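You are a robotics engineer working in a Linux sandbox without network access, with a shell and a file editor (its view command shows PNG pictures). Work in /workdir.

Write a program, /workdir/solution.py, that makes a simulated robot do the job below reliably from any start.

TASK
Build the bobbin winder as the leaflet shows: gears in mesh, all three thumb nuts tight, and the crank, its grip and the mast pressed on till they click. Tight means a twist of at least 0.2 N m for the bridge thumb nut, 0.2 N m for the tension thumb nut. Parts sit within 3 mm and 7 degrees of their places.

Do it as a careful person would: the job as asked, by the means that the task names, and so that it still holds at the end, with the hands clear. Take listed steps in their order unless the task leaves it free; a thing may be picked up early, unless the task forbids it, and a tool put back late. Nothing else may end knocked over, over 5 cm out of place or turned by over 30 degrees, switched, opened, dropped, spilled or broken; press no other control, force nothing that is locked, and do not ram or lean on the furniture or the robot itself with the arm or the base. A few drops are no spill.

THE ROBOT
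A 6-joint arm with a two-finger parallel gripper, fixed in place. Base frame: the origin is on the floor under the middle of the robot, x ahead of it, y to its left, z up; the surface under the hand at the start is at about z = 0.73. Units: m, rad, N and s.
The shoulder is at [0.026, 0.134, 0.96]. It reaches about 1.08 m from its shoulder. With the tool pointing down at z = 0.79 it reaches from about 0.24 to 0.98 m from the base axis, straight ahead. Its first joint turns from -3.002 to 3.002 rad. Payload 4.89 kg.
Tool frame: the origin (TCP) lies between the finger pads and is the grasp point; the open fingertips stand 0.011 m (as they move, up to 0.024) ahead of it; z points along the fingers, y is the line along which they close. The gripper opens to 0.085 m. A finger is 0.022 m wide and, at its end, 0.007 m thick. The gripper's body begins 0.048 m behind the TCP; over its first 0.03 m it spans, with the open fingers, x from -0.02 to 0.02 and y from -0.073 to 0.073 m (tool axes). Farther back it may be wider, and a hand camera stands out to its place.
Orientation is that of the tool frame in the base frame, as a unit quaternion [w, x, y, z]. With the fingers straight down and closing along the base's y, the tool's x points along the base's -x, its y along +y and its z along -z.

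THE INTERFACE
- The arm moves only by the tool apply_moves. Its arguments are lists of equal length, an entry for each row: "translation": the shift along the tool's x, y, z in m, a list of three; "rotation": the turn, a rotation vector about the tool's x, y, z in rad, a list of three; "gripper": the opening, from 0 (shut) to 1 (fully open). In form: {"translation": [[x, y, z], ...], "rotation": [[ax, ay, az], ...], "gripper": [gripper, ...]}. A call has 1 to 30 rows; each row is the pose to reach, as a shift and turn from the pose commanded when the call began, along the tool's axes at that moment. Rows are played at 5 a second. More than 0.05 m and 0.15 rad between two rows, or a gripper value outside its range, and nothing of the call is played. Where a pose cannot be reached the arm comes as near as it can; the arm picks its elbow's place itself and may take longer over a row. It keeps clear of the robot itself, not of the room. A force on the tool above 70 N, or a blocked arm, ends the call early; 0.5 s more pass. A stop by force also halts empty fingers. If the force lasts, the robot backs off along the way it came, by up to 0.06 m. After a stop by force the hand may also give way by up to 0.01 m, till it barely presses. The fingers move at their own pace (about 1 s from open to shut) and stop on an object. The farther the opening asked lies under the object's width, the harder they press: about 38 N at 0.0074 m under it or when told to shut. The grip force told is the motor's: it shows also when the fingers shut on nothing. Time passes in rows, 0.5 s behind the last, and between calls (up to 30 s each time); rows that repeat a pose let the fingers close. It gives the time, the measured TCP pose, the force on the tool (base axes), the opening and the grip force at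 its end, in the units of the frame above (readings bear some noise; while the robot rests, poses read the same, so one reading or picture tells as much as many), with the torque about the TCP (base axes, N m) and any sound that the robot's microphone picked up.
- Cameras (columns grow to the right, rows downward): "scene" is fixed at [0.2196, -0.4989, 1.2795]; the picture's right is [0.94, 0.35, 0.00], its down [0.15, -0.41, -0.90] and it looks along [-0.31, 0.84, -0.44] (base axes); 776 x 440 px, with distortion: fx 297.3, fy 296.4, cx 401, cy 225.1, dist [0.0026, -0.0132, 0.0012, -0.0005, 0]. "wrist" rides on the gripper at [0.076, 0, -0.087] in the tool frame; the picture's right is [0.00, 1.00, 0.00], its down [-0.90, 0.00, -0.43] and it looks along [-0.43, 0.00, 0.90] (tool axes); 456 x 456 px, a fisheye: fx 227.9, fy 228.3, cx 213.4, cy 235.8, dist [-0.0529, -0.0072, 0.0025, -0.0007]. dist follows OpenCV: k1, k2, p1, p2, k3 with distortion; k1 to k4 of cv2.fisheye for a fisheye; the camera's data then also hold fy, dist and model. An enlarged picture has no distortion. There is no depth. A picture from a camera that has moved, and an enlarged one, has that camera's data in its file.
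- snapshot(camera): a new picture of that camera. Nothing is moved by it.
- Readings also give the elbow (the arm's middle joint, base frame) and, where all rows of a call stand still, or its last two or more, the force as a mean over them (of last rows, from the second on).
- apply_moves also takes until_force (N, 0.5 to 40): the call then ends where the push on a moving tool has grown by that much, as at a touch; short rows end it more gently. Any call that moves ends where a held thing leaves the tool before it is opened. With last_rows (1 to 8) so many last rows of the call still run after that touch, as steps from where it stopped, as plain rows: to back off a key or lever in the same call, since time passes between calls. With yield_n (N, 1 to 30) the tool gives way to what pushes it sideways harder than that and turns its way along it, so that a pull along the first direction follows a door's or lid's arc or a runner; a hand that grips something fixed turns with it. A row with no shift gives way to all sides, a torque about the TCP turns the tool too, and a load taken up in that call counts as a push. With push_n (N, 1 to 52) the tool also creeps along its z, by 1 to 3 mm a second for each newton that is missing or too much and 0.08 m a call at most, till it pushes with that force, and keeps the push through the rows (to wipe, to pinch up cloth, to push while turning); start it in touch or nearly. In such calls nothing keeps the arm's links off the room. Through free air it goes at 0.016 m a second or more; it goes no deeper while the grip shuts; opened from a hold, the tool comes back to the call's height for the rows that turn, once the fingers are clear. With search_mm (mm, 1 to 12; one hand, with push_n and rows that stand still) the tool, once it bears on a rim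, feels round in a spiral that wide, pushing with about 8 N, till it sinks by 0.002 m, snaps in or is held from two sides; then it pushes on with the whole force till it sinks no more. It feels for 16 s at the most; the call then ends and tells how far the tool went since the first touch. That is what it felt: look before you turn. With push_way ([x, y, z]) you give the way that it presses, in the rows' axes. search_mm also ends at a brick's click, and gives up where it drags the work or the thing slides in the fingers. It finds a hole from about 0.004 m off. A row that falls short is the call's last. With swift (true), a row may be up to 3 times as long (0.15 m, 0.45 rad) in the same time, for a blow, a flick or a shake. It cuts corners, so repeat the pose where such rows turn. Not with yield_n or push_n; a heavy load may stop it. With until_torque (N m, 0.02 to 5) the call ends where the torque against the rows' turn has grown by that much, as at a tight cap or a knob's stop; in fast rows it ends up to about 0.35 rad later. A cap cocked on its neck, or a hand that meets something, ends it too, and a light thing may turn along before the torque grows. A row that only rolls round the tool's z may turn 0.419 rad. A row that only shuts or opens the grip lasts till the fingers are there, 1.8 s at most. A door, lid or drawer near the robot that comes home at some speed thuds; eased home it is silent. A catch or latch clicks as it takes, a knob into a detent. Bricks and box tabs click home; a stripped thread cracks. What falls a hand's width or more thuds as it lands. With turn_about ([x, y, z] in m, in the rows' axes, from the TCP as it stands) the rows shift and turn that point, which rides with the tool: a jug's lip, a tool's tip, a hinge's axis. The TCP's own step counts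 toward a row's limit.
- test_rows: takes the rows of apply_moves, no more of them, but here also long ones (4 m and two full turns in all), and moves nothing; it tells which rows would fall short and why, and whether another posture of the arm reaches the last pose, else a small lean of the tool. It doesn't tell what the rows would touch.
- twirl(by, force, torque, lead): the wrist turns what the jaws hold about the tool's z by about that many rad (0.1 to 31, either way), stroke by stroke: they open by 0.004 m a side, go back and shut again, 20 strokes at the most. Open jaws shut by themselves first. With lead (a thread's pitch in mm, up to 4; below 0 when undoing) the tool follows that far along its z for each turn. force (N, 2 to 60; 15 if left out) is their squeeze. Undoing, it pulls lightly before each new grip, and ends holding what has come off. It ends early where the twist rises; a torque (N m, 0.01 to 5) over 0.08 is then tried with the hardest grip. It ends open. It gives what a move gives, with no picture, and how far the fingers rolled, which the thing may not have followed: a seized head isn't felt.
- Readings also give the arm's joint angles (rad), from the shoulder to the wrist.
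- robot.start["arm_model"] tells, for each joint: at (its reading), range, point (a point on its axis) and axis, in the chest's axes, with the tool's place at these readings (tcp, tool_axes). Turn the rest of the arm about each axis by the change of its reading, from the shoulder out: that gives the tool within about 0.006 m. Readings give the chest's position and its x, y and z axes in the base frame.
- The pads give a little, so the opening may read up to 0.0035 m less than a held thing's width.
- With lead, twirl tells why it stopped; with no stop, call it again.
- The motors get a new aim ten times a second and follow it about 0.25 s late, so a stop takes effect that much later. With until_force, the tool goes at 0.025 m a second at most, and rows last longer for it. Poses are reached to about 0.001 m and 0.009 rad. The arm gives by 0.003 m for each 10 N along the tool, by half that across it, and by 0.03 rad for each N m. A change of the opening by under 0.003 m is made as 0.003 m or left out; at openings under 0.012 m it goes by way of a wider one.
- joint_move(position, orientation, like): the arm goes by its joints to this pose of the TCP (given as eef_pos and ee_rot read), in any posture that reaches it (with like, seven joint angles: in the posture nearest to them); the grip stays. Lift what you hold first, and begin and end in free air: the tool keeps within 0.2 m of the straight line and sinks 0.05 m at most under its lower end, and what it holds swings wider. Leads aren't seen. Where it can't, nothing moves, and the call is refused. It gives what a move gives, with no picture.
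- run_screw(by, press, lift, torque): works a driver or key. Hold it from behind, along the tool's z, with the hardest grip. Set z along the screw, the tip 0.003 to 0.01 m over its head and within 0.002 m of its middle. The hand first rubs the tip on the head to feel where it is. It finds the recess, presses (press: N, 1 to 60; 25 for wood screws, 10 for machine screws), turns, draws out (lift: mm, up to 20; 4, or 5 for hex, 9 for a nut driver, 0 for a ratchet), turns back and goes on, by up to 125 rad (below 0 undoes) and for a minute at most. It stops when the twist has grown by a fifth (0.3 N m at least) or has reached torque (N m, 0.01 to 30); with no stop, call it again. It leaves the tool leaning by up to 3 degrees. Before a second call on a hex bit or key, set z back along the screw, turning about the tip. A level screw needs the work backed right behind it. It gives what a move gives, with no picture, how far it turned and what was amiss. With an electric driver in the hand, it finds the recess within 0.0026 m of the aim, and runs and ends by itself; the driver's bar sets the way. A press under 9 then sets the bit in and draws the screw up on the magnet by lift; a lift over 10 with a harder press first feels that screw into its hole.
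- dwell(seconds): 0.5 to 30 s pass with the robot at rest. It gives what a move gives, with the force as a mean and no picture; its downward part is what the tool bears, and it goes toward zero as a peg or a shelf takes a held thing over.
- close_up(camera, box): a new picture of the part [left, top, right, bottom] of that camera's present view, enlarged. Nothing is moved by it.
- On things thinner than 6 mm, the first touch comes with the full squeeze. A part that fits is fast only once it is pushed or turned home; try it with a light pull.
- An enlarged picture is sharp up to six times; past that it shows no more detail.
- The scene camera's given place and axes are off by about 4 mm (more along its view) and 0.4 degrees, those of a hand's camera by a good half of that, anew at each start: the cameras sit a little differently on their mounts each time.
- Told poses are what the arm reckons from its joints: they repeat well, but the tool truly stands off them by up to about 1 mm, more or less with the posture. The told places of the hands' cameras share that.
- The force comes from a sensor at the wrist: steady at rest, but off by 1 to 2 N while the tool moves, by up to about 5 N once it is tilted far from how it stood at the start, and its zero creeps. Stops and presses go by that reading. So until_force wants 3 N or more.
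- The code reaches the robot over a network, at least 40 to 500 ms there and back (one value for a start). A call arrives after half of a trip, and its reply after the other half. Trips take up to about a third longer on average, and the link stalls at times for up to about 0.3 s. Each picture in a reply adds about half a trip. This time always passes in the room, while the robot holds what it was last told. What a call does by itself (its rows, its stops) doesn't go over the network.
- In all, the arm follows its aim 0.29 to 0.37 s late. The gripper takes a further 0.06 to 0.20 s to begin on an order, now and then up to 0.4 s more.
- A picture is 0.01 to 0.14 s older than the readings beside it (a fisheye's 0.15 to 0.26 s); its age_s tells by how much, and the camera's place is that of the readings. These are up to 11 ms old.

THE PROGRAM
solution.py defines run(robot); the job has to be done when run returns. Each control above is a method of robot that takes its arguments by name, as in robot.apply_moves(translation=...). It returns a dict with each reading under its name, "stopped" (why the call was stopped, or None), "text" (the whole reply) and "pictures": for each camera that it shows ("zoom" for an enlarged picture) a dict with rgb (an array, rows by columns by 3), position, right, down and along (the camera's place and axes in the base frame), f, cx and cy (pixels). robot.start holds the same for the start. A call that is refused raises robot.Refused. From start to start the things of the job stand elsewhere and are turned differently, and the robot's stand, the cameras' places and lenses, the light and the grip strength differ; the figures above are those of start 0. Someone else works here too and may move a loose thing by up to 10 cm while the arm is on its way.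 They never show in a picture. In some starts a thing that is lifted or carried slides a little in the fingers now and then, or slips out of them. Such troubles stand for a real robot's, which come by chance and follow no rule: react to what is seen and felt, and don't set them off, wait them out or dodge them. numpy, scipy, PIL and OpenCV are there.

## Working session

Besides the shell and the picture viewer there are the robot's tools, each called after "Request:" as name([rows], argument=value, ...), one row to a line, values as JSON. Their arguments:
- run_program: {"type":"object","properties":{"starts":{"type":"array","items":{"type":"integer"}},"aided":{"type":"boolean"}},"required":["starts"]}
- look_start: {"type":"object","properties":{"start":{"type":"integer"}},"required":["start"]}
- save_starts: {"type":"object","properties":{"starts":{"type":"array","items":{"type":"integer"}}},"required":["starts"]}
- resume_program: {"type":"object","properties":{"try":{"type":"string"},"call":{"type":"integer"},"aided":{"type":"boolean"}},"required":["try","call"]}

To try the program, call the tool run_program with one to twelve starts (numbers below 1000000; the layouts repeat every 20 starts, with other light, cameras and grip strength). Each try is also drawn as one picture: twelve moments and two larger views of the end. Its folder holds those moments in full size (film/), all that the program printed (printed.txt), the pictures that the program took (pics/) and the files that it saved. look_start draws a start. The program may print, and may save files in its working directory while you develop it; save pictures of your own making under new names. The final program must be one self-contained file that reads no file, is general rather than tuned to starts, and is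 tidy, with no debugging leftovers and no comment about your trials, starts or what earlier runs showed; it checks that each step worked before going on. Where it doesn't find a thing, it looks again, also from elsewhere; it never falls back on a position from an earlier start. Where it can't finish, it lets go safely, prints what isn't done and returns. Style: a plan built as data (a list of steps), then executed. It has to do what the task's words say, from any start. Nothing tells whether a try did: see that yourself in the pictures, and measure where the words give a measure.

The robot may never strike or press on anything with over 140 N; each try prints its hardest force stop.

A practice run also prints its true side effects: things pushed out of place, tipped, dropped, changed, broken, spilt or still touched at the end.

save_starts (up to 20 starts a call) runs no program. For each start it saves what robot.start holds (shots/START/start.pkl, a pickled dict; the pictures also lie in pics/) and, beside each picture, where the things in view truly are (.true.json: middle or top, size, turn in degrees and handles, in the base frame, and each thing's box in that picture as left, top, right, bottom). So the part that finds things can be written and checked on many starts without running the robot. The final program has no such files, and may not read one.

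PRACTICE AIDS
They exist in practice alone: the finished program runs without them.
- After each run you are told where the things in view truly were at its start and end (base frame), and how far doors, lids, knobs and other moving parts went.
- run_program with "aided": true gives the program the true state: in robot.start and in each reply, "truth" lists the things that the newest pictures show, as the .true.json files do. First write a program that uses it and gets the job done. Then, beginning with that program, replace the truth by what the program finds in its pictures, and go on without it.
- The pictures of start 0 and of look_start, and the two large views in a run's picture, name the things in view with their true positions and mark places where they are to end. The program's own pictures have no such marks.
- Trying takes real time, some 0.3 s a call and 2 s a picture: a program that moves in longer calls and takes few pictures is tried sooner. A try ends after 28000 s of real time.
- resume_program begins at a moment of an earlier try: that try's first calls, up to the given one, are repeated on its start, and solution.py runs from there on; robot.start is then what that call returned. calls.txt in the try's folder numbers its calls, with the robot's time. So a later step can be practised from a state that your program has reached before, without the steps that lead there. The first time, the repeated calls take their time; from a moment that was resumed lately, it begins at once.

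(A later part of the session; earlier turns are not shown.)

```bash
cd /workdir && cat dev/arm.py
```

```text
# ----------------------------------------------------------------------------- the arm

STRAIGHT_DOWN = np.diag([-1.0, 1.0, -1.0])
CAMERA_MOUNT = Pose([0.076, 0, -0.0875], turn(EY * np.radians(-25.5)) @ np.array([[0, -1, 0], [1, 0, 0], [0, 0, 1.0]]))
SHOULDER, PEDESTAL = np.array([(0.06, 0, 0.96), (0.06, 0, 0.8)])
SIDE_OFFSET, HAND_LENGTH, WRIST_LINK = 0.134, 0.242, 0.1
MAX_STRETCH, MAX_ROLL = 0.795, 2.9
FULL_GAP, PAD_GIVE = 0.085, 0.0045
ARM_GIVE = 0.38 * MM    # for each newton along the tool
STRIDE, LADEN_STRIDE, ROW_TURN, ROWS = 0.045, 0.03, 0.135, 30


def hand_axes(yaw, pitch=0.0):
    """Tool axes: fingers down and the camera behind them as seen along yaw; pitch points them back."""
    return turn(EZ * yaw) @ STRAIGHT_DOWN @ turn(EY * pitch)


def tip_reach(gap):
    """How far the fingertips stand ahead of the TCP."""
    link = 57.15 * MM
    return 0.024 - 0.92 * (link - np.sqrt(link ** 2 - (gap / 2 - 4.9 * MM) ** 2))


def balls(low, high, radius):
    """Balls (x, y, z, radius) that fill a box; sizes in mm, result in m."""
    lines = [np.linspace(a + radius, b - radius, int(np.ceil((b - a - 2 * radius) / (1.6 * radius))) + 1)
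             for a, b in zip(low, high)]
    return np.stack(np.meshgrid(*lines, [radius]), -1).reshape(-1, 4) * MM


FINGER = np.vstack([balls((-11.5, 0, -8), (11.5, 9, 0.3), 2), balls((-12, 0, -21), (12, 14, -6), 4),
                    balls((-13, 0, -44), (13, 22, -17), 7), balls((-21, -4, -78), (21, 44, -40), 12)])
HAND = np.vstack([balls((-24, -76, -102), (24, 76, -46), 16), balls((-45, -45, -135), (45, 45, -94), 18),
                  balls((-61, -22, -130), (-24, 22, -79), 8), balls((36, -26, -132), (104, 26, -72), 16),
                  balls((-50, -50, -240), (50, 50, -105), 50)])


def hand_balls(gap):
    finger = FINGER + (0, gap / 2, tip_reach(gap), 0)
    return np.vstack([finger, finger * (1, -1, 1, 1), HAND])


def finger_screen(gap):
    """The fingers as things that hide what lies behind them."""
    inner, tip = gap / 2 / MM - 0.7, tip_reach(gap) / MM + 1
    return Shape(blocks=[((-12, min(s * inner, s * (inner + thick)), -60), (12, max(s * inner, s * (inner + thick)), end))
                         for s in (-1, 1) for thick, end in ((10, tip), (15, tip - 7), (24, tip - 20))])


class Posture:
    """How the wrist stands when the tool is at p and points along axis."""

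    def __init__(self, p, axis):
        self.p, self.axis = p, axis
        self.wrist = p - HAND_LENGTH * axis
        off = self.wrist - SHOULDER
        self.radius = np.hypot(*off[:2])
        across = heading(bearing(off) + np.arccos(min(1.0, SIDE_OFFSET / self.radius)))
        self.link = unit(np.cross(axis, across))
        self.knuckle = self.wrist - WRIST_LINK * self.link
        self.forearm = self.knuckle - SIDE_OFFSET * across

    def roll(self, tool):
        return float(np.arctan2(tool.R[:, 1] @ -self.link, tool.R[:, 0] @ -self.link))

    def tool(self, roll):
        x = -np.cos(roll) * self.link - np.sin(roll) * np.cross(self.link, self.axis)
        return Pose(self.p, np.column_stack([x, np.cross(self.axis, x), self.axis]))

    @property
    def balls(self):
        return np.c_[[self.wrist, self.knuckle, self.forearm], [0.075] * 3]


def wrist_roll(tool):
    return Posture(tool.p, tool.axis).roll(tool)


def reachable(tool):
    posture = Posture(tool.p, tool.axis)
    return (np.linalg.norm(posture.forearm - SHOULDER) < MAX_STRETCH and posture.radius > 0.23
            and np.linalg.norm(posture.forearm - PEDESTAL) > 0.27 and abs(posture.roll(tool)) < MAX_ROLL)


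def between(start, goal, shares):
    """Poses on the straight way from start to goal; the wrist rolls the way that its joint allows."""
    roll, lean = wrist_roll(start), turn_vector(swing(start.axis, goal.axis))
    return [Posture(start.p + s * (goal.p - start.p), turn(s * lean) @ start.axis).tool(
        roll + s * (wrist_roll(goal) - roll)) for s in shares]


def course(*stops):
    """Poses close together on the straight ways from stop to stop."""
    way = [stops[0]]
    for a, b in zip(stops, stops[1:]):
        turns = abs(wrist_roll(b) - wrist_roll(a)) + np.linalg.norm(b.axis - a.axis)
        way += between(a, b, np.linspace(0, 1, 3 + int(np.linalg.norm(b.p - a.p) / 0.015 + turns / 0.15))[1:])
    return way


def plumb(tool):
    return Posture(tool.p, -EZ).tool(wrist_roll(tool))


def eased(way, stride):
    """Rows along a way (poses) that speed up and slow down; stride is the longest row."""
    lengths = np.cumsum([0] + [max(np.linalg.norm(b.p - a.p) / stride, np.linalg.norm(turn_vector(a.R.T @ b.R)) / ROW_TURN)
                               for a, b in zip(way, way[1:])])
    pace = np.zeros(0)
    while pace.sum() < lengths[-1] - 0.003:
        ranks = np.arange(len(pace) + 1)
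        pace = np.minimum(0.35 * (np.minimum(ranks, ranks[::-1]) + 1), 1.0)
    marks = np.interp(np.cumsum(pace) / max(pace.sum(), 1e-9) * lengths[-1], lengths, np.arange(len(way)))
    legs = np.minimum(marks.astype(int), len(way) - 2)
    return [between(way[i], way[i + 1], [mark - i])[0] for i, mark in zip(legs, marks)]


def swivelled(tool, pivot, angles):
    """The tool's poses as it is turned by these angles about the upright through a point."""
    return [upright(pivot, angle) @ tool.shifted(-pivot) for angle in angles]


def straight(start, goal):
    return between(start, goal, np.linspace(0, 1, 9))


class Arm:
    """Moves in the base frame, and pictures from the hand camera."""

    def __init__(self, robot):
        self.robot = robot
        self.clicked = False
        self.holds = 0.0        # the width of what the fingers hold
        self.take(robot.start)
        self.lens = {k: v for k, v in robot.start['pictures']['wrist'].items() if k != 'rgb'}
        self.frame_size = np.array(robot.start['pictures']['wrist']['rgb'].shape[1::-1])
        self.mount_error = Pose()
        self.balance = np.ones(3)
        self.gap_order = FULL_GAP

    def take(self, reply):
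        w, x, y, z = reply['ee_rot']
        self.pose = Pose(reply['eef_pos'], Rotation.from_quat([x, y, z, w]).as_matrix())
        self.gap = reply['finger_gap']
        self.reply = reply
        self.clicked |= 'snap' in (reply.get('heard') or '')
        if self.holds and self.gap < self.holds - PAD_GIVE:
            self.holds = 0.0
            raise Trouble('the part slipped out of the fingers')

    @property
    def camera(self):
        return self.pose @ CAMERA_MOUNT @ self.mount_error

    def play(self, poses, gap=None, **options):
        """Plays rows given as poses in the base frame; tells why they were stopped, if they were."""
        self.gap_order = self.gap_order if gap is None else float(np.clip(gap, 0, FULL_GAP))
        origin = self.pose
        for i in range(0, len(poses), ROWS):
            steps = [origin.inverse() @ pose for pose in poses[i:i + ROWS]]
            self.take(self.robot.apply_moves(
                translation=[s.p.tolist() for s in steps], rotation=[turn_vector(s.R).tolist() for s in steps],
                gripper=[self.gap_order / FULL_GAP] * len(steps), **options))
            if self.reply['stopped']:
                return self.reply['stopped']
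            if 'out of reach' in self.reply['text']:
                raise Trouble('the arm fell short of a pose')
            origin = poses[i + len(steps) - 1]
        return None

    def follow(self, *ways, gap=None, rest=2):
        """Goes along these ways through free air."""
        rows = [row for way in ways for row in eased(way, LADEN_STRIDE if self.holds else STRIDE)]
        stopped = self.play(rows + [ways[-1][-1]] * (rest if rows else 1), gap)
        if stopped:
            raise Trouble(f'the arm was stopped on its way ({stopped})')

    def move(self, *goals, **options):
        self.follow(*map(straight, [self.pose, *goals], goals), **options)

    def feel(self, start, way, pace, force, **options):
        """Goes straight from a pose nearby, at this pace (m a row); tells whether it touched something."""
        if apart(self.pose, start) > 0.01:
            self.move(start)
        count = int(np.ceil(np.linalg.norm(way) / pace))
        rows = [start.shifted(way * i / count) for i in range(count + 1)]
        return self.play(rows, until_force=force, **options) is not None

    def push(self, rows, force, **options):
        """Plays rows while it presses along the tool, then lets the pressure go."""
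        self.play(rows, push_n=force, **options)
        self.play([self.pose.shifted(ARM_GIVE * (self.pose.axis @ self.reply['ft_force']) * self.pose.axis)] * 2)

    def grip(self, gap):
        self.holds = 0.0
        self.play([self.pose] * 2, gap)

    def clasp(self, width):
        """Closes on a thing of this width; tells whether it is there."""
        self.grip(width - 0.012)
        if -PAD_GIVE < self.gap - width < 0.002:
            self.holds = width
        return bool(self.holds)

    def picture(self, box):
        """An enlarged picture; its camera's place tells the tool's pose more finely than the readings do."""
        picture = self.robot.close_up(camera='wrist', box=[float(v) for v in box])['pictures']['zoom']
        self.pose = told_pose(picture) @ CAMERA_MOUNT.inverse()
        return View(picture, told_pose(picture) @ self.mount_error, self.balance)

    def look(self, centre, radius):
        """An enlarged picture of the ball round a point."""
        middle = self.camera.local(centre)
        across = unit(np.cross(middle, EY))
        ring = [middle + radius * (np.cos(a) * across + np.sin(a) * unit(np.cross(middle, across)))
                for a in np.arange(8) * np.pi / 4]
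        pixels = to_pixels(self.lens, np.array(ring))
        return self.picture((*np.clip(pixels.min(0), 0, self.frame_size - 20),
                             *np.clip(pixels.max(0), 20, self.frame_size)))

    def scan(self, centre, half, count):
        """A top view of the level square round a point, from count by count enlarged pictures."""
        yaw = bearing(-self.pose.R[:, 0])
        tile = np.array([(x, y, 0) for x in (-1.06, 0, 1.06) for y in (-1.06, 0, 1.06)]) * half / count
        ticks = ((np.arange(count) * 2 + 1) / count - 1) * half
        views = []
        for x in ticks:
            for y in ticks:
                pixels = to_pixels(self.lens, self.camera.local(upright(centre, yaw).at(tile + (x, y, 0))))
                views.append(self.picture((*np.clip(pixels.min(0), 0, self.frame_size - 20),
                                           *np.clip(pixels.max(0), 20, self.frame_size))))
        return TopView(views, centre, half, half / count / (228 if count == 1 else 150), yaw)
```

```bash
cd /workdir && sed -n 1,420p dev/build.py
```

```text
# ----------------------------------------------------------------------------- the plan

@dataclass(frozen=True)
class Step:
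    """One part and its place on a host: the base or an earlier step's part (mm, in the host's frame)."""
    name: str
    kind: Kind
    host: str
    place: tuple
    rise: float             # how far above its place the part begins to go over something
    finish: str = 'set'     # 'set', 'screw' or 'press'
    yaw: float = 0.0        # in the base's frame
    play: float = 0.0       # how far its place may move when the host turns
    bite: float = 6.5       # how far down a nut the fingers reach to turn it; less where they would graze a neighbour


def on_post(name, kind, post, z, finish='set', **more):
    x, y, height = POSTS[post][:3]
    return Step(name, kind, 'base', (x, y, z), height - z, finish, **more)


PLAN = [
    on_post('spindle gear', SPINDLE_GEAR, 'spindle', 0.5),
    on_post('large gear', LARGE_GEAR, 'large', 0.5),
    on_post('middle gear', MIDDLE_GEAR, 'middle', 0.5, yaw=np.pi / 18),
    on_post('left spacer', SPACER, 'left stud', 0),
    on_post('right spacer', SPACER, 'right stud', 0),
    Step('bridge', BRIDGE, 'base', (39, 0, 14), 36),
    on_post('left thumb nut', BLACK_NUT, 'left stud', 20, 'screw', bite=4.5),
    on_post('right thumb nut', BLACK_NUT, 'right stud', 20, 'screw'),
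    Step('crank', CRANK, 'large gear', (0, 0, 40), 9, 'press'),
    Step('crank grip', GRIP, 'crank', (THROW, 0, 14), 13, 'press', play=4),
    on_post('felt', FELT, 'tension', 10),
    on_post('lower disc', DISC, 'tension', 14),
    on_post('upper disc', DISC, 'tension', 18.3),
    on_post('spring', SPRING, 'tension', 22.5),
    on_post('tension thumb nut', BRASS_NUT, 'tension', 37.5, 'screw'),
    on_post('cone holder', HOLDER, 'cone', 0),
    Step('thread cone', CONE, 'cone holder', (0, 0, 4), 28),
    Step('bobbin', BOBBIN, 'spindle gear', (0, 0, 21.5), 16),
    on_post('thread mast', MAST, 'mast', 0, 'press'),
]
SHORT = {'set': 1.8 * MM, 'screw': 8 * MM, 'press': 4 * MM}     # how far above its place a part may stop at first
SEATED = 2.4 * MM
THREAD_PITCH, TWIST, PRESS = 1.0, 0.3, 50                       # mm, N m, N
ATTEMPTS = 8


# ----------------------------------------------------------------------------- the builder

TRAVEL_ROOM = 0.014
APPROACH = 0.035
HEAVIEST = 4.5      # N, more than any part weighs
LEVEL = np.radians(5)
GRID = np.radians(15)
# how far a pose may be off when it is fitted to a picture: three shifts (m) and three turns (rad)
STANDING = np.array([2, 2, 0.02, 1, 1, 50]) * MM
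LEANING = np.array([2, 2, 3, 100, 100, 50]) * MM
GRIPPED = np.array([1, 1, 0.02, 2, 2, 50]) * MM
SLID = np.array([0.15, 1, 4, 5, 50, 50]) * MM
ADRIFT = np.array([2, 1, 3, 5, 50, 50]) * MM
ON_POST = np.array([0.1, 0.1, 3, 5, 5, 50]) * MM


@dataclass
class Grasp:
    hold: Pose      # the part's pose in the tool's frame
    width: float    # of the part between the fingers
    gap: float      # the opening with which they come and go
    cost: float


def crowding(clearances):
    """A cost for coming close to things; infinite for touching one."""
    if clearances.min() < 0.3 * MM:
        return np.inf
    return float((np.exp(-clearances / (4 * MM)) + 2 * np.exp(-clearances / MM)).sum())


def approach(tool, length=APPROACH):
    return [tool.shifted(-tool.axis * back) for back in np.arange(0, length + MM, 0.005)]


def standoff(kind):
    """How far back from its grasp the fingertips are well clear of a part."""
    _, z, depth, _ = kind.hold
    return (kind.size[2] - z + depth) * MM + 0.018


def resting(kind, hold, width):
    """The most upright axes with which a part, held so, can be put on a flat top without the hand touching it."""
    hand, tool = hand_balls(width + 0.01), hold.inverse()
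    axes = turn(np.outer(np.linspace(0, 1, 25), turn_vector(swing(tool.axis, -EZ))))
    ups = axes[:, 2].T
    room = (tool.at(hand[:, :3]) @ ups - hand[:, 3:]).min(0) - (kind.shape.hull @ ups).min(0)
    return axes[np.argmax(room >= min(-2 * MM, room[-1]))]


def jaws_on(kind, tips):
    """The fingertips' pose in a part's frame, centred on it, and the width that they find there; None if in doubt."""
    x, y, z = tips.local(kind.shape.surface).T
    inside, usual = np.minimum(11.5 * MM - np.abs(x), -z), kind.hold[3] * MM
    near, firm = y[inside > -MM], y[inside > 2.5 * MM]
    if not len(near) or z[inside > -MM].min() < -0.062 or np.ptp(near) > FULL_GAP - 0.012:
        return None
    if abs(np.ptp(near) - usual) < 1.2 * MM:
        return tips, usual
    if len(firm) and np.ptp(near) - np.ptp(firm) < 1.5 * MM:
        return tips @ Pose(EY * (near.min() + near.max()) / 2), np.ptp(near)
    return None


@cache
def pinches(kind, yaw, pitch):
    """The tool's poses in a part's frame as it comes in this way: each with the part's width, how shallow it is, and a cost."""
    x, z, depth, usual = np.array(kind.hold) * MM
    overlap, found = min(8 * MM, kind.size[2] * MM - z + depth), []
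    for shallow, offset in product(np.arange(-3 * MM * (abs(pitch) > 0.6), depth + 3.4 * MM, 1.5 * MM), (0, -5 * MM, 5 * MM)):
        tips = Pose((x, 0, z), hand_axes(yaw, pitch)) @ Pose((offset, 0, depth - shallow))
        tips, width = (jaws_on(kind, tips) or (None, 0)) if pitch or yaw % np.pi else (tips, usual)
        if tips:
            tool = tips @ Pose(-tip_reach(width) * EZ)
            tilt = Pose(R=resting(kind, tool.inverse(), width)).tilt
            cost = 8 * tilt + 5 * max(0, abs(pitch) - tilt - 1) + 2.4 * max(shallow, 0) / overlap + 120 * abs(offset)
            found.append((tool, width, shallow - depth, cost))
    return found


def grasps(part, roll):
    """The ways to take hold of a part; leaning, shallow and off-centre ones cost more, as do those that leave it tilted."""
    kind, pose = part.kind, part.pose
    if kind.period > np.pi:
        pivot = Pose(np.array([kind.hold[0], 0, kind.hold[1]]) * MM)
        levelled = pivot @ Pose(R=pose.R.T @ turn(EZ * pose.yaw)) @ pivot.inverse()
        frames = [Pose(), levelled] if LEVEL < pose.tilt < 0.7 else [Pose()]
        sides = product(frames, np.arange(0, 4, 2 if pose.tilt < 0.4 else 1) * np.pi / 2)
    else:
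        first = bearing(pose.R[2]) if pose.tilt > LEVEL else -pose.yaw
        sides = [(upright((0, 0, 0), first + i * GRID), 0) for i in range(24)]
    for (frame, yaw), pitch in product(sides, np.radians(np.arange(-168, 169, 12))):
        axes = frame.R @ hand_axes(yaw, pitch)
        world = Pose(part.middle, pose.R @ axes)
        lean = np.pi - world.tilt
        if lean < 0.9:
            cost = (lean + 2 * abs(world.R[2, 1]) + 0.08 * abs(wrist_roll(world) - roll)
                    + (2 + 0.3 * abs(pitch)) * (axes[2, 2] > -0.999))
            for (tool, width, short, awkward), room in product(pinches(kind, yaw, pitch), (10 * MM, 5 * MM)):
                if short < 0.6 * MM + 3 * MM * lean:
                    yield Grasp((frame @ tool).inverse(), width, width + room, cost + awkward + 0.4 * (room < 10 * MM))


def fingertips(tool, gap):
    return tool.at([(0, side * (gap / 2 + 4 * MM), tip_reach(gap)) for side in (-1, 1)])


def wiggle(tool, pivot, radius, sway):
    """Rows that shake the tool round its pose, sideways and about the upright through a point."""
    phases = np.linspace(0, 1, ROWS)
    turned_tools = swivelled(tool, pivot, sway * np.sin(4 * np.pi * phases))
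    return [turned_tool.shifted(radius * np.sin(np.pi * phase) ** 2 * heading(7.4 * np.pi * phase))
            for turned_tool, phase in zip(turned_tools, phases)]


class Builder:
    def __init__(self, robot):
        self.arm = Arm(robot)
        self.bench = None
        self.held = None        # the part in the fingers, with its pose in the tool's frame
        self.wanted = []
        self.last_seen = {}
        self.mishaps = np.zeros((0, 3))     # where the fingertips failed to take or to bring a part

    # ------------------------------------------------------------------------- getting about

    def clearances(self, tools, gap, without=None, held=None):
        """How far the arm keeps from each thing; a held part needs room to slide out of the fingers without being towed."""
        hand = hand_balls(gap)
        if held:
            hull = held.pose.at(held.kind.shape.hull)
            slide = max(0.0, tip_reach(gap) - hull[:, 2].min() - TRAVEL_ROOM)
            hull = np.vstack([hull, hull + slide * EZ])
            hand = np.vstack([hand, np.c_[hull, np.zeros(len(hull))]])
        cloud = [np.c_[tool.at(hand[:, :3]), hand[:, 3]] for tool in tools]
        return self.bench.clearances(np.vstack(cloud + [Posture(t.p, t.axis).balls for t in tools]), without)

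    def free_height(self, tool, z, gap):
        """The lowest height from z up at which the hand, with what it holds, has room to travel."""
        while z < 1.08:
            over = Pose((*tool.p[:2], z), tool.R)
            lack = TRAVEL_ROOM - min(self.clearances([over], g, held=self.held).min() for g in {self.arm.gap, gap} - {None})
            if lack < 0:
                break
            z += lack + 0.003
        return z

    def travel(self, goal, gap=None):
        """Goes across to the goal, no higher than the things on the way call for."""
        start = self.arm.pose
        way = course(start, goal)
        if not all(map(reachable, way)):
            way = course(start, plumb(start), plumb(goal), goal)
        low = min(start.p[2], goal.p[2])
        heights = np.array([self.free_height(tool, low, gap) for tool in way])
        heights[[0, -1]] = np.maximum(heights[[0, -1]], (start.p[2], goal.p[2]))
        heights = np.minimum(np.maximum.accumulate(heights), np.maximum.accumulate(heights[::-1])[::-1])
        steps = np.abs(np.subtract.outer(np.arange(len(way)), np.arange(len(way))))
        heights = (heights - 0.012 * np.clip(steps - 2, 0, None)).max(1)
        way = [Pose((*tool.p[:2], z), tool.R) for tool, z in zip(way, heights)]
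        self.arm.follow(straight(start, way[0]), way, straight(way[-1], goal), gap=gap)

    def stand_over(self, point, height, yaw):
        """Brings the camera as nearly over a point, and the hand as near to this yaw, as it can."""
        gap = self.arm.gap_order if self.held else FULL_GAP
        inward = unit((SHOULDER - point) * (1, 1, 0))
        options = [(pull * 30 + rise * 10 + abs(off), pull, rise, off) for pull in np.arange(0, 0.3, 0.03)
                   for rise in np.arange(0, 0.2, 0.03) for off in np.arange(-5, 7) * np.pi / 6]
        for _, pull, rise, off in sorted(options):
            axes = hand_axes(yaw + off)
            tool = Pose(point + pull * inward + (height + rise) * EZ - axes @ CAMERA_MOUNT.p, axes)
            if self.bench.admits(tool) and self.clearances([tool], gap, held=self.held).min() > TRAVEL_ROOM:
                return self.travel(tool, gap)
        raise Trouble('there is no place to look from')

    def stand_beside(self, part):
        """Brings the camera to where it sees a part aslant, from another side than before."""
        yaw = bearing(-self.arm.pose.R[:, 0]) + 2.1
        self.stand_over(part.pose.p - 0.07 * heading(yaw), 0.13 + part.radius, yaw)

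    def screens(self, without=None):
        tool = self.arm.pose
        return (self.bench.assembly(without) + [part.body for part in self.bench.loose if part is not without]
                + [(finger_screen(self.arm.gap), tool)] + ([(self.held.kind.shape, tool @ self.held.pose)] if self.held else []))

    # ------------------------------------------------------------------------- taking stock

    def survey(self):
        arm = self.arm
        yaw = np.pi / 4
        high = Pose(heading(yaw) * 0.55 + 1.25 * EZ, hand_axes(yaw))
        arm.move(Pose((*arm.pose.p[:2], 1.1), arm.pose.R), high, gap=FULL_GAP)
        picture = arm.robot.snapshot(camera='wrist')['pictures']['wrist']

        def overview():
            view = View(picture, told_pose(picture), arm.balance)
            return TopView([view], heading(yaw) * 0.636 + TRAY_Z * EZ, 0.7, 0.0025, yaw - np.pi / 2)
        arm.balance = white_balance(overview())
        self.bench = Bench(overview())
        self.find_base()
        self.calibrate()
        tops = []
        for i, tray in enumerate(self.bench.trays):
            tops.append(self.scan(tray.pose.p + 0.03 * self.bench.frame.R[:, 0]))
            self.bench.trays[i] = Tray(tops[-1], patches(opened(BLUE.mask(tops[-1].image), 5))[0])
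        self.bench.take_stock(tops, self.wanted)
        self.search(self.bench.frame.p, self.wanted)

    def search(self, near, kinds, least=FAIR):
        """Looks over the bench, from this point outwards, till it has seen the parts of these kinds so well."""
        bench = self.bench
        stations = [bench.front.at((x, y, 0)) for x in (0.15, 0.36) for y in np.linspace(-1, 1, 4) * (bench.spread + 0.12)]
        for centre in [near] + sorted(stations, key=lambda centre: np.linalg.norm(centre - near)):
            if all(len(bench.stock(kind, least)) >= self.wanted.count(kind) for kind in kinds):
                return
            self.look_over(centre)

    def look_over(self, centre):
        top = self.scan(centre * (1, 1, 0) + TRAY_Z * EZ)
        self.bench.follow_trays(top)
        self.bench.review(top)
        self.bench.take_stock([top], self.wanted)

    def scan(self, centre):
        self.stand_over(centre, 0.42, self.bench.frame.yaw)
        return self.arm.scan(centre * (1, 1, 0) + PLATE_Z * EZ, 0.24, 3)

    def find_base(self):
        """Finds the base from above; while its posts are bare, they tell which end is which."""
        arm, bench = self.arm, self.bench
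        self.stand_over(bench.base.p, 0.36, bench.frame.yaw)
        plate = bench.find_plate(arm.scan(bench.base.p, 0.28, 1))
        yaw = bench.base.yaw + wrap(plate.yaw - bench.base.yaw, np.pi)
        view = arm.look(plate.p, 0.17)
        fits = []
        for end in (0,) if bench.mounted else (0, np.pi):
            tries = [slide_search(BASE, upright(plate.p, yaw + end + off), view, (EX, EY), 0.025)
                     for off in np.radians(np.arange(-6, 6.1, 1))]
            pose = refine(BASE, max(tries, key=lambda t: t[0])[1], [view], np.array([0.005, 0.005, 0, 0, 0, 0.03]),
                          reaches=(4, 2, 1.5, 1))
            marks = slide_search(POST_SET, pose, view, (EX, EY), 0.004)
            fits.append((marks[0], pose))
        bench.base = max(fits, key=lambda fit: fit[0])[1]
        if bench.mounted:
            self.fit_base(view, 0.01)

    def check_base(self):
        """Finds the base anew, in case it has moved."""
        before = self.bench.base
        self.find_base()
        if apart(before, self.bench.base) < 0.002:
            self.bench.base = before

    def calibrate(self):
        bench, arm = self.bench, self.arm
        views, poses = [], []
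        for roll, over, spots in ((0, -1, (-0.085, 0)), (1.3, 1, (0, 0.098)), (2.6, -1, (-0.085, 0)),
                                  (0, 1, (0, 0.098)), (-1.3, -1, (-0.085, 0)), (-2.6, 1, (0, 0.098))):
            tool = Posture(bench.base.at([0.06 * over, 0, 0.16]), -EZ).tool(roll)
            self.travel(tool.shifted(-0.03 * tool.R[:, 0]))
            for x in spots:
                view = arm.look(bench.base.at([x, 0, 0.02]), 0.065)
                screens = [(finger_screen(arm.gap), arm.pose)]
                pose = slide_search(POST_SET, bench.base, view, (EX, EY), 0.007, screens)[1]
                pose = refine(POST_SET, pose, [view], np.array([0.003, 0.003, 0.003, 0, 0, 0.01]), screens)
                if support(POST_SET, pose, [view], screens) > 0.35:
                    views.append(view)
                    poses.append(pose)
        if len(views) < 5:
            raise Trouble('the posts of the base cannot be made out')
        arm.mount_error, bench.base = calibrate(POST_SET, poses, views, PLATE_Z)

    # ------------------------------------------------------------------------- picking up

    def placements(self, step, hold):
        """The tool's poses that put a part, held so, in its place."""
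        seat = self.seat(step)
        period = step.kind.period or GRID
        turns = np.arange(round(2 * np.pi / period)) * period
        return [(angle, seat @ upright((0, 0, 0), angle) @ hold.inverse()) for angle in turns]

    def best_placement(self, step, grasp, roll):
        best = np.inf, 0
        for angle, tool in sorted(self.placements(step, grasp.hold), key=lambda p: abs(wrist_roll(p[1]) - roll)):
            cost = 0.08 * abs(wrist_roll(tool) - roll)
            if cost < best[0] - 0.1 and self.bench.admits(tool):
                best = min(best, (cost + crowding(self.clearances(approach(tool, 0.02), grasp.gap)), angle))
        return best

    def choose_grasp(self, part, step):
        best = Grasp(None, 0, 0, np.inf)
        for grasp in sorted(grasps(part, wrist_roll(self.arm.pose)), key=lambda grasp: grasp.cost):
            if grasp.cost >= best.cost - 0.3:
                break
            tool = part.pose @ grasp.hold.inverse()
            if (self.bench.admits(tool, tool.shifted(0.1 * EZ - APPROACH * tool.axis))
                    and self.clearances([tool], grasp.width, part).min() > -1.2 * MM):
                grasp.cost += crowding(self.clearances(approach(tool), grasp.gap, part))
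                grasp.cost += 2 * np.exp(-cdist(fingertips(tool, grasp.gap), self.mishaps) / 0.012).sum()
                if part.kind.period > np.pi and grasp.cost < best.cost:
                    grasp.cost += min(3.0, self.best_placement(step, grasp, wrist_roll(tool))[0])
                best = min(best, grasp, key=lambda grasp: grasp.cost)
        return best if best.hold else None

    def locate(self, part):
        """Looks at a loose part from above; gives that view, or None if the part is not there."""
        kind, arm = part.kind, self.arm
        self.stand_over(part.middle, 0.12 + 1.6 * part.radius, bearing(-arm.pose.R[:, 0]))
        top = arm.scan(part.middle, 0.025 + part.radius, 1)
        screens = self.screens(part)
        pose = slide_search(kind.shape, part.pose, top, (EX, EY), 0.005, screens)[1]
        pose = refine(kind.shape, pose, [top], LEANING if pose.tilt > LEVEL else STANDING, screens)
        seen = [Part(kind, pose, likeness(kind, pose, [top], screens))]
        for toppled in (False, True):
            if max(other.score for other in seen) < SURE:
                seen += sightings(kind, top, self.bench, toppled, 2, screens)
        best = max(seen, key=lambda other: other.score)
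        if best.score < LIKELY:
            return None
        part.pose = self.bench.settled(part, oriented(kind, best.pose, [top], screens), top.pose.p)
        return top

    def measure(self, part, top):
        """Adds a look from aside to the one from above; tells whether it bears the part out, unless it is hidden."""
        kind, screens = part.kind, self.screens(part)
        side = self.arm.look(part.middle, 0.012 + part.radius)
        views = [top, side]
        free = slide_search(kind.shape, part.pose, side, [unit(top.pose.p - part.middle)], 0.012, screens)[1]
        free = refine(kind.shape, free, views, LEANING, screens)
        fits = [(free, 0.0)]
        level = self.bench.floor(part.middle) or BENCH_Z
        if min(np.sin(free.tilt), np.sin(part.pose.tilt)) < 0.25:
            stands = [upright((*start.p[:2], z), start.yaw) for start in (part.pose, free)
                      for z in {level, level + REST * MM * (kind.rests is not None)}]
            stands += [Pose((*part.middle[:2], level + kind.size[2] * MM), hand_axes(free.yaw))] * kind.headstand
            stands = [refine(kind.shape, start, views, STANDING, screens) for start in stands]
            way_up = max(stands, key=lambda pose: support(kind.shape, pose, [side], screens)).axis
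            fits += [(pose, 0.08) for pose in stands if pose.axis @ way_up > 0]

        def best():
            poses = [(self.bench.settled(part, pose, top.pose.p), odds) for pose, odds in fits]
            return max(((likeness(kind, pose, views + [side], screens) + odds, pose) for pose, odds in poses),
                       key=lambda fit: fit[0])
        score, pose = best()
        if pose.tilt > LEVEL or likeness(kind, pose, [side], screens) < FAIR:
            fits += [(refine(kind.shape, start, views, LEANING, screens, reaches=(3, 1.5, 0.8, 0.5)), -0.02)
                     for start in alternatives(part, top, side, screens)]
            score, pose = best()
        part.score, part.pose = score, pose
        aside = support(kind.shape, pose, [side], screens) * colouring(kind, pose, views, screens)
        if score > SURE:
            return aside > LIKELY or hidden([part.middle], side.pose.p, screens)[0]
        return min(score, aside) > LIKELY and self.bench.has_room(kind.shape, pose)

    def way_out(self, part):
        """The slide that gives the fingers most room beside a part, without driving it into anything."""
        hull = part.pose.at(part.kind.shape.hull)
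        flanks = np.c_[hull, 0 * hull[:, 0]][hull[:, 2] > hull[:, 2].min() + 3 * MM]
        gap = (part.kind.hold[3] + 10) * MM
        tools = [Pose(part.middle + tip_reach(gap) * EZ, hand_axes(part.pose.yaw + yaw))
                 for yaw in ([0] if part.kind.period > np.pi else np.arange(6) * np.pi / 6)]
        least = np.minimum(self.bench.clearances(flanks, part), 4 * MM) - MM
        best = np.inf, None
        for angle in np.arange(16) * np.pi / 8:
            for length in np.arange(0.008, 0.06, 0.008):
                way = length * heading(angle)
                if (self.bench.clearances(flanks + (*way, 0), part) < least).any() or not self.bench.floor(part.middle + 2 * way):
                    break
                cost = min(np.exp(-self.clearances([tool.shifted(way)], gap, part) / (4 * MM)).sum() for tool in tools)
                best = min(best, (cost + 10 * length, way), key=lambda option: option[0])
```

```bash
cd /workdir && sed -n 420,820p dev/build.py
```

```text
                best = min(best, (cost + 10 * length, way), key=lambda option: option[0])
        return best[1]

    def drag(self, part):
        """Slides a part that the fingers cannot get at into the open, with their shut tips on top of it."""
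        arm, way = self.arm, self.way_out(part)
        heights = part.pose.at(part.kind.shape.hull)[:, 2]
        posture = Posture(np.r_[part.middle[:2], heights.max() + tip_reach(0) + 0.008], -EZ)
        tools = [posture.tool(roll) for roll in np.arange(-2.5, 2.6, 0.5)] if way is not None else []
        costs = [crowding(self.clearances([tool.shifted(s * way - 0.008 * EZ) for s in (0, 0.5, 1)], 0, part))
                 if self.bench.admits(tool, tool.shifted(way)) else np.inf for tool in tools]
        if min(costs, default=np.inf) < np.inf:
            tool = tools[np.argmin(costs)]
            self.travel(tool, 0)
            arm.grip(0)
            if arm.feel(tool, -(np.ptp(heights) + 0.006) * EZ, 0.002, 4):
                arm.push([arm.pose.shifted(way * share) for share in np.clip(np.linspace(-0.3, 1, 24), 0, 1)], 12)
                part.pose = part.pose.shifted((arm.pose.p - tool.p) * (1, 1, 0))
            arm.move(arm.pose.shifted(0.03 * EZ))

    def close_in(self, part, step):
        """Settles on a grasp, with the hand over it; None if the part is not borne out or cannot be got at."""
        top = self.locate(part)
        for _ in range(3 if top else 0):
            grasp, before = self.choose_grasp(part, step), part.pose
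            if grasp:
                tool = part.pose @ grasp.hold.inverse()
                self.travel(tool.shifted(-tool.axis * standoff(part.kind)), grasp.gap)
            else:
                self.stand_beside(part)
            if not self.measure(part, top):
                break
            if apart(before, part.pose) < 0.005:
                if grasp:
                    return grasp
                self.drag(part)
                break
        part.doubts += 1 if top else 2
        return None

    def pick(self, part, grasp):
        arm, kind = self.arm, part.kind
        tool = part.pose @ grasp.hold.inverse()
        way = tool.axis * standoff(kind)
        touched = arm.feel(tool.shifted(-way), way, 0.004, 6)
        unladen = arm.reply['ft_force'][2]
        if touched or not arm.clasp(grasp.width):
            self.mishaps = np.vstack([self.mishaps, fingertips(tool, grasp.gap)])
            arm.grip(grasp.gap)
            arm.move(tool.shifted(-way))
            self.look_over(min((tray.pose.p for tray in self.bench.trays), key=lambda p: np.linalg.norm(p - tool.p)))
            raise Trouble(f'the fingers did not get hold of the {kind.name}')
        self.bench.loose.remove(part)
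        if kind.rests and abs(part.pose.p[2] - TRAY_Z - REST * MM) < MM:
            self.bench.rests.append((kind.rests, part.pose))
        self.held = Part(kind, arm.pose.inverse() @ part.pose)
        self.sight_held(lifted=False)
        arm.move(arm.pose.shifted(0.004 * EZ), arm.pose.shifted(0.016 * EZ), rest=0)
        if unladen - arm.reply['ft_force'][2] > HEAVIEST:
            arm.move(tool)
            self.release(grasp.gap)
            self.bench.refuted.append(part)
            raise Trouble(f'what was taken for the {kind.name} is too heavy')

    def sight_held(self, lifted=True):
        """Measures how the part sits in the fingers; once lifted, it may have slid down or turned there."""
        arm, kind = self.arm, self.held.kind
        part = Part(kind, arm.pose @ self.held.pose)
        view = arm.look(part.middle, part.radius + 0.008)
        screens = [(finger_screen(arm.gap), arm.pose)]
        x, y, _ = arm.pose.R.T
        turns = np.arange(-2, 3) * min(kind.outline_period / 5, 0.04) if kind.period else [0]

        def fit(ways, span, tips, slack):
            pinch = Pose(part.pose.at(np.array([kind.hold[0], 0, kind.hold[1]]) * MM))
            starts = [pinch @ Pose(R=turn(y * tip)) @ pinch.inverse() @ part.pose @ upright((0, 0, 0), a)
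                      for tip in tips for a in turns]
            pose = max((slide_search(kind.shape, start, view, ways, span, screens) for start in starts),
                       key=lambda found: found[0])[1]
            pose = refine(kind.shape, pose, [view], slack, screens, reaches=(0.8, 0.5, 0.4), axes=arm.pose.R)
            return support(kind.shape, pose, [view], screens), pose
        score, pose = fit((x, y), 0.0007 if lifted else 0.002, [0], GRIPPED)
        for ways, span, slack in (((EZ, y), 0.008, SLID), ((EZ, x), 0.018, ADRIFT)):
            if lifted and score < 0.8 * self.held.score:
                score, pose = max((score + 0.05, pose), fit(ways, span, np.arange(-3, 4) * 0.05, slack),
                                  key=lambda found: found[0])
        self.held = Part(kind, arm.pose.inverse() @ pose, score)

    def free_place(self, rest, gap):
        """A new pose nearby, with room round it, in which the held part can be put down; rest: how, on a floor at 0."""
        arm, bench, held = self.arm, self.bench, self.held
        hull = rest.at(held.kind.shape.hull[::3]) * (1, 1, 0)
        plan = np.vstack([hull + 0.011 * ring * heading(a) for ring in (1, 2) for a in np.arange(6) * np.pi / 3])
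        rim = cv2.convexHull(plan[:, :2].astype(np.float32))[::2, 0]
        cloud = np.vstack([plan + z * EZ for z in (0.004, 0.012)])
        square = Pose((0, 0, rest.at(held.kind.shape.hull)[:, 2].max() + tip_reach(gap)), STRAIGHT_DOWN)
        shunned = np.vstack([self.mishaps, arm.pose.at(held.middle)])[:, :2]
        spots = [bench.front.at((x, y, 0)) for x in np.arange(0.06, 0.4, 0.02) for y in np.arange(-0.56, 0.57, 0.02)]
        for spot in sorted(spots, key=lambda spot: np.linalg.norm(spot - arm.pose.p) + 2 * max(0, np.hypot(*spot[:2]) - 0.75)):
            spot[2] = bench.floor(spot) or np.inf
            if (spot[2] > TRAY_Z or bench.clearances(np.array([(*spot + 0.004 * EZ, 0)])).min() < 3.5 * MM
                    or cdist([spot[:2]], shunned).min() < 0.05):
                continue
            options = []
            for yaw in np.arange(12) * np.pi / 6:
                place = upright(spot, bench.frame.yaw + yaw)
                tool = place @ rest @ held.pose.inverse()
                if (bench.admits(tool, tool.shifted(0.1 * EZ - APPROACH * tool.axis), (place @ square).shifted(0.1 * EZ))
                        and bench.clearances(np.c_[place.at(cloud), 0 * cloud[:, 0]]).min() > 3.5 * MM
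                        and all(bench.floor(place.at((*corner, 0))) == spot[2] for corner in rim)):
                    room = self.clearances(approach(tool.shifted(4 * MM * EZ)) + [tool.shifted(0.03 * EZ)], gap)
                    cost = crowding(room) + crowding(self.clearances([(place @ square).shifted(0.006 * EZ)], gap))
                    options.append((cost + 0.1 * abs(wrist_roll(tool) - wrist_roll(arm.pose)), yaw, place @ rest))
            if options and min(options)[0] < 1.6:
                return min(options)[2]
        raise Trouble(f'there is no free spot for the {held.kind.name}')

    def set_down(self):
        """Puts the held part on a free spot nearby, as upright as the hand's hold allows."""
        arm, held = self.arm, self.held
        kind, gap = held.kind, arm.holds + 0.01
        axes = resting(kind, held.pose, arm.holds)
        hull = kind.shape.hull @ axes.T
        pose = self.free_place(Pose(-np.r_[hull[:, :2].mean(0), hull[:, 2].min()], axes), gap)
        over = (pose @ held.pose.inverse()).shifted(0.02 * EZ)
        try:
            self.travel(over)
        except Trouble:
            self.mishaps = np.vstack([self.mishaps, pose.p + 0.1 * EZ])
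            raise
        arm.feel(over, -0.026 * EZ, 0.0015, 4)
        self.release(gap)
        self.bench.loose.append(Part(kind, pose, SURE))

    def release(self, gap, kind=None):
        kind = kind or self.held.kind
        self.arm.grip(gap)
        self.held = None
        self.arm.move(self.arm.pose.shifted(-self.arm.pose.axis * standoff(kind)))

    def fetch(self, step):
        """Takes a part for this step, upright and square in the fingers; None if there is none about."""
        bench, kind = self.bench, step.kind
        for least in [LIKELY] * 2 + [FAIR] * 8:
            if len(bench.stock(kind)) < self.wanted.count(kind):
                self.search(self.last_seen.get(kind, bench.frame.p), [kind], least)
            if not bench.stock(kind):
                bench.refuted.clear()
                return None
            part = min(bench.stock(kind), key=lambda part: part.pose.tilt - part.score)
            self.last_seen[kind] = part.middle
            grasp = self.close_in(part, step)
            if grasp is None:
                if part.doubts > 1:
                    bench.loose.remove(part)
                    bench.refuted.append(part)
                continue
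            self.pick(part, grasp)
            if part.pose.tilt < LEVEL and grasp.hold.tilt > np.pi - LEVEL:
                return grasp
            self.set_down()
        raise Trouble(f'the {kind.name} cannot be taken up')

    # ------------------------------------------------------------------------- mounting

    def seat(self, step):
        bench = self.bench
        host = Pose() if step.host == 'base' else bench.mounted[step.host].pose
        yaw = wrap(host.yaw, np.pi / 2) if step.kind is CRANK else step.yaw
        return bench.base @ upright(host.at(np.array(step.place) * MM), yaw)

    def fit_base(self, view, sway):
        """Follows the base by its landmarks in a view, then more finely by its posts; tells whether it is lost."""
        bench, lost = self.bench, True
        for marks, span in ((bench.landmarks(), 0.004), (POST_SET, 0.0015)):
            screens = self.screens()[2:]
            pose = slide_search(marks, bench.base, view, (EX, EY), span, screens)[1]
            pose = refine(marks, pose, [view], np.array([MM, MM, 0, 0, 0, sway]), screens)
            if support(marks, pose, [view], screens) > 0.35:
                bench.base, lost = pose, False
        return lost and len(Trace(view, bench.landmarks(), bench.base, screens).local) > 100

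    def sight_base(self, near):
        """Follows the base by what shows round a point; seeks it anew if that is not where it was."""
        arm, bench = self.arm, self.bench
        if self.fit_base(arm.look(near + 0.02 * arm.pose.R[:, 0], 0.09), 0.001):
            here = bench.base.inverse() @ arm.pose
            self.check_base()
            self.travel(bench.base @ here)

    def sight_host(self, step):
        """Measures from above where the part that takes this step's part stands, and how it is turned."""
        arm, bench = self.arm, self.bench
        host = bench.mounted[step.host]
        self.stand_over(self.seat(step).p, 0.15, bearing(-arm.pose.R[:, 0]))
        self.sight_base(self.seat(step).p)
        kind, pose = host.kind, bench.base @ host.pose
        view = arm.look(Part(kind, pose).middle, host.radius + 0.01)
        screens = self.screens(host)
        turns = np.arange(-12, 13) * 0.035 if kind is CRANK else np.arange(4) * kind.outline_period / 4
        pose = max((slide_search(kind.shape, pose @ upright((0, 0, 0), a), view, (EX, EY), 0.001, screens)
                    for a in turns), key=lambda found: found[0])[1]
        pose = refine(kind.shape, pose, [view], STANDING, screens)
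        pose = bench.base.inverse() @ (pose if kind is CRANK else oriented(kind, pose, [view], screens))
        host.pose = upright((*pose.p[:2], host.pose.p[2]), pose.yaw)

    def insert(self, step, angle):
        """Slides the held part over its post; gives how far above its place it stopped."""
        arm = self.arm

        def home():
            return self.seat(step) @ upright((0, 0, 0), angle) @ self.held.pose.inverse()

        def left():
            return arm.pose.p[2] - home().p[2]
        hover = (step.rise + 8) * MM * EZ
        short, astride = SHORT[step.finish], (step.rise - 2.5) * MM
        for attempt in range(3):
            if attempt == 2:
                self.check_base()
            self.travel(home().shifted(hover))
            self.sight_base(self.seat(step).p)
            self.sight_held()
            arm.feel(home().shifted(hover), -hover - 3 * MM * EZ, 0.0015, 8, yield_n=2)
            if left() > astride:
                arm.push([arm.pose] * 5, 9, search_mm=4)
            if left() < astride:
                break
        else:
            raise Trouble(f'the {step.name} does not go over its post')
        sway = min(step.kind.outline_period / 2, 0.2 if step.kind.period < np.pi else 1.2 / step.kind.size[0]) or 0.1
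        for force, radius in ((5, 1.2 * MM), (8, 2 * MM), (20, 0.8 * MM), (35, 0)):
            if left() > short:
                arm.push(wiggle(arm.pose, self.seat(step).p, radius, sway), force)
        return left()

    def point_crank(self, step):
        """Turns the held crank, and the gears with it, till it points along the bridge."""
        seat, gear = self.seat(step), self.bench.mounted[step.host]
        off = wrap(seat.yaw - self.bench.base.yaw)
        if abs(off) > np.radians(2):
            self.arm.follow(swivelled(self.arm.pose, seat.p, np.linspace(0, -off, 12)))
            gear.pose = upright(gear.pose.p, gear.pose.yaw - off)

    def put_on(self, step, grasp):
        """Brings the held part to its place; gives the turn with which it went on."""
        arm = self.arm
        grasp.hold = self.held.pose
        cost, angle = self.best_placement(step, grasp, wrist_roll(arm.pose))
        if cost == np.inf:
            raise Trouble(f'there is no room to mount the {step.name}')
        try:
            if self.insert(step, angle) < SHORT[step.finish] and step.kind is CRANK:
                self.point_crank(step)
        except Trouble:
            if arm.holds or np.linalg.norm((arm.pose.p - self.seat(step).p)[:2]) > 0.02:
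                raise
        self.release(grasp.gap)
        return angle

    def place(self, step):
        """Puts a step's part on its post; one that is nowhere about may have fallen onto it, and is sought there."""
        bench = self.bench
        if step.host != 'base':
            self.sight_host(step)
        grasp = self.fetch(step)
        self.arm.clicked = False
        angle = self.put_on(step, grasp) if grasp else 0.0
        bench.mounted[step.name] = Part(step.kind, bench.base.inverse() @ self.seat(step) @ upright((0, 0, 0), angle))
        self.wanted.remove(step.kind)

    def sight_mounted(self, step):
        """The best fit of a mounted part along its post."""
        part = self.bench.mounted[step.name]
        kind, seat = part.kind, self.bench.base @ part.pose
        rise = step.rise * MM
        view = self.arm.look(Part(kind, seat).middle + rise / 2 * EZ, part.radius + 0.008 + rise / 3)
        screens = self.screens(part)
        turns = np.arange(-2, 3) * min(kind.outline_period / 5, 0.04) if kind.period else [0]
        if step.play:
            seat = slide_search(kind.shape, seat, view, (EX, EY), step.play * MM, screens)[1]
        fits = []
        for middle, span, odds in ((0, SEATED, 1.0), (rise / 2 + SEATED, rise / 2, 0.8)):
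            pose = max((slide_search(kind.shape, seat @ upright(middle * EZ, a), view, [EZ], span, screens) for a in turns),
                       key=lambda found: found[0])[1]
            pose = refine(kind.shape, pose, [view], ON_POST, screens)
            fits.append(Part(kind, pose, odds * likeness(kind, pose, [view], screens)))
        return max(fits, key=lambda fit: fit.score)

    def height(self, step, highest):
        """Looks how far above its place a part sits on its post; None if no look shows it lower than this."""
        bench, part = self.bench, self.bench.mounted[step.name]
        for look in range(3):
            if look == 2:
                self.check_base()
            if look:
                self.stand_beside(Part(step.kind, bench.base @ part.pose))
                self.sight_base(bench.base.at(part.pose.p))
            seen = self.sight_mounted(step)
            height = bench.base.local(seen.pose.p)[2] - part.pose.p[2]
            if seen.score > LIKELY and -SEATED < height < highest:
                part.pose = upright(part.pose.p, seen.pose.yaw - bench.base.yaw)
                return height
        return None

    def count_as_loose(self, step):
        seen = self.sight_mounted(step)
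        del self.bench.mounted[step.name]
        self.wanted.append(step.kind)
        self.last_seen[step.kind] = seen.middle
        self.bench.loose += [seen] if seen.score > LIKELY else []

    def screw(self, step, height):
        """Runs a thumb nut down its stud; tells whether the twist rose with the nut alone in the grip."""
        arm, kind = self.arm, step.kind
        width = kind.hold[3] * MM
        grasp = self.seat(step).p + ((kind.size[2] - step.bite) * MM + tip_reach(width)) * EZ

        def tool(above):
            return Posture(grasp + max(above, 0) * EZ, -EZ).tool(wrist_roll(arm.pose))
        self.travel(tool(height + standoff(kind)), width + 0.01)
        for _ in range(6):
            arm.move(tool(height), gap=width + 0.01)
            arm.take(arm.robot.twirl(by=31, force=15, torque=TWIST, lead=THREAD_PITCH))
            height -= arm.reply['fingers rolled'] / (2 * np.pi) * THREAD_PITCH * MM
            snagged = arm.gap > width + 0.016
            if arm.reply['stopped'] or snagged:
                break
        tight = 'twist' in (arm.reply['stopped'] or '') and not snagged
        self.release(arm.gap + 0.006 if snagged else width + 0.01, kind)
        return tight

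    def press(self, step, height):
        """Presses a part home with the tips of the shut fingers; tells whether it has clicked."""
        arm, kind = self.arm, step.kind
        if not arm.clicked:
            top = self.seat(step).p + (max(height, 0) + kind.crown * MM) * EZ
            over, back = Posture(top + (tip_reach(0) + 0.008) * EZ, -EZ).tool(wrist_roll(arm.pose)), arm.pose
            self.travel(over, 0)
            arm.grip(0)
            if arm.feel(over, -0.014 * EZ, 0.0015, 4):
                arm.push([arm.pose] * 10, PRESS)
            arm.move(over)
            self.travel(back, kind.hold[3] * MM + 0.02)
        return arm.clicked

    def mount(self, step):
        if step.name not in self.bench.mounted:
            self.place(step)
        height = self.height(step, SEATED if step.finish == 'set' else SHORT[step.finish] + 1.5 * MM)
        if height is None:
            self.count_as_loose(step)
            raise Trouble(f'the {step.name} is not down in its place')
        if step.finish != 'set':
            if not getattr(self, step.finish)(step, height):
                raise Trouble(f'the {step.name} is not fast')
            if self.height(step, SEATED) is None:
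                raise Trouble(f'the {step.name} is stuck above its place')

    def recover(self):
        """Gets the hand up and empty."""
        arm = self.arm
        if self.held and not arm.holds:
            self.last_seen[self.held.kind] = arm.pose.p
            self.held = None
        arm.move(arm.pose.shifted(0.03 * EZ))
        if self.held:
            self.set_down()

    def persist(self, name, work):
        """Does a piece of work, anew after each trouble; tells whether it got done."""
        for attempt in range(ATTEMPTS):
            try:
                if attempt:
                    self.recover()
                work()
                return True
            except (Trouble, self.arm.robot.Refused) as trouble:
                print(f'{name}: {trouble}')
        return False

    def withdraw(self):
        self.recover()
        self.arm.move(self.arm.pose.shifted(0.06 * EZ))

    def execute(self, plan):
        """Takes the steps in their order; gives those that are left undone."""
        left = list(plan)
        self.wanted = [step.kind for step in plan]
        if self.persist('survey', self.survey):
            while left and self.persist(left[0].name, partial(self.mount, left[0])):
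                left.pop(0)
        self.persist('withdrawal', self.withdraw)
        return left


def run(robot):
    left = Builder(robot).execute(PLAN)
    print('Not done: ' + ', '.join(step.name for step in left) if left else 'The bobbin winder is built.')
```

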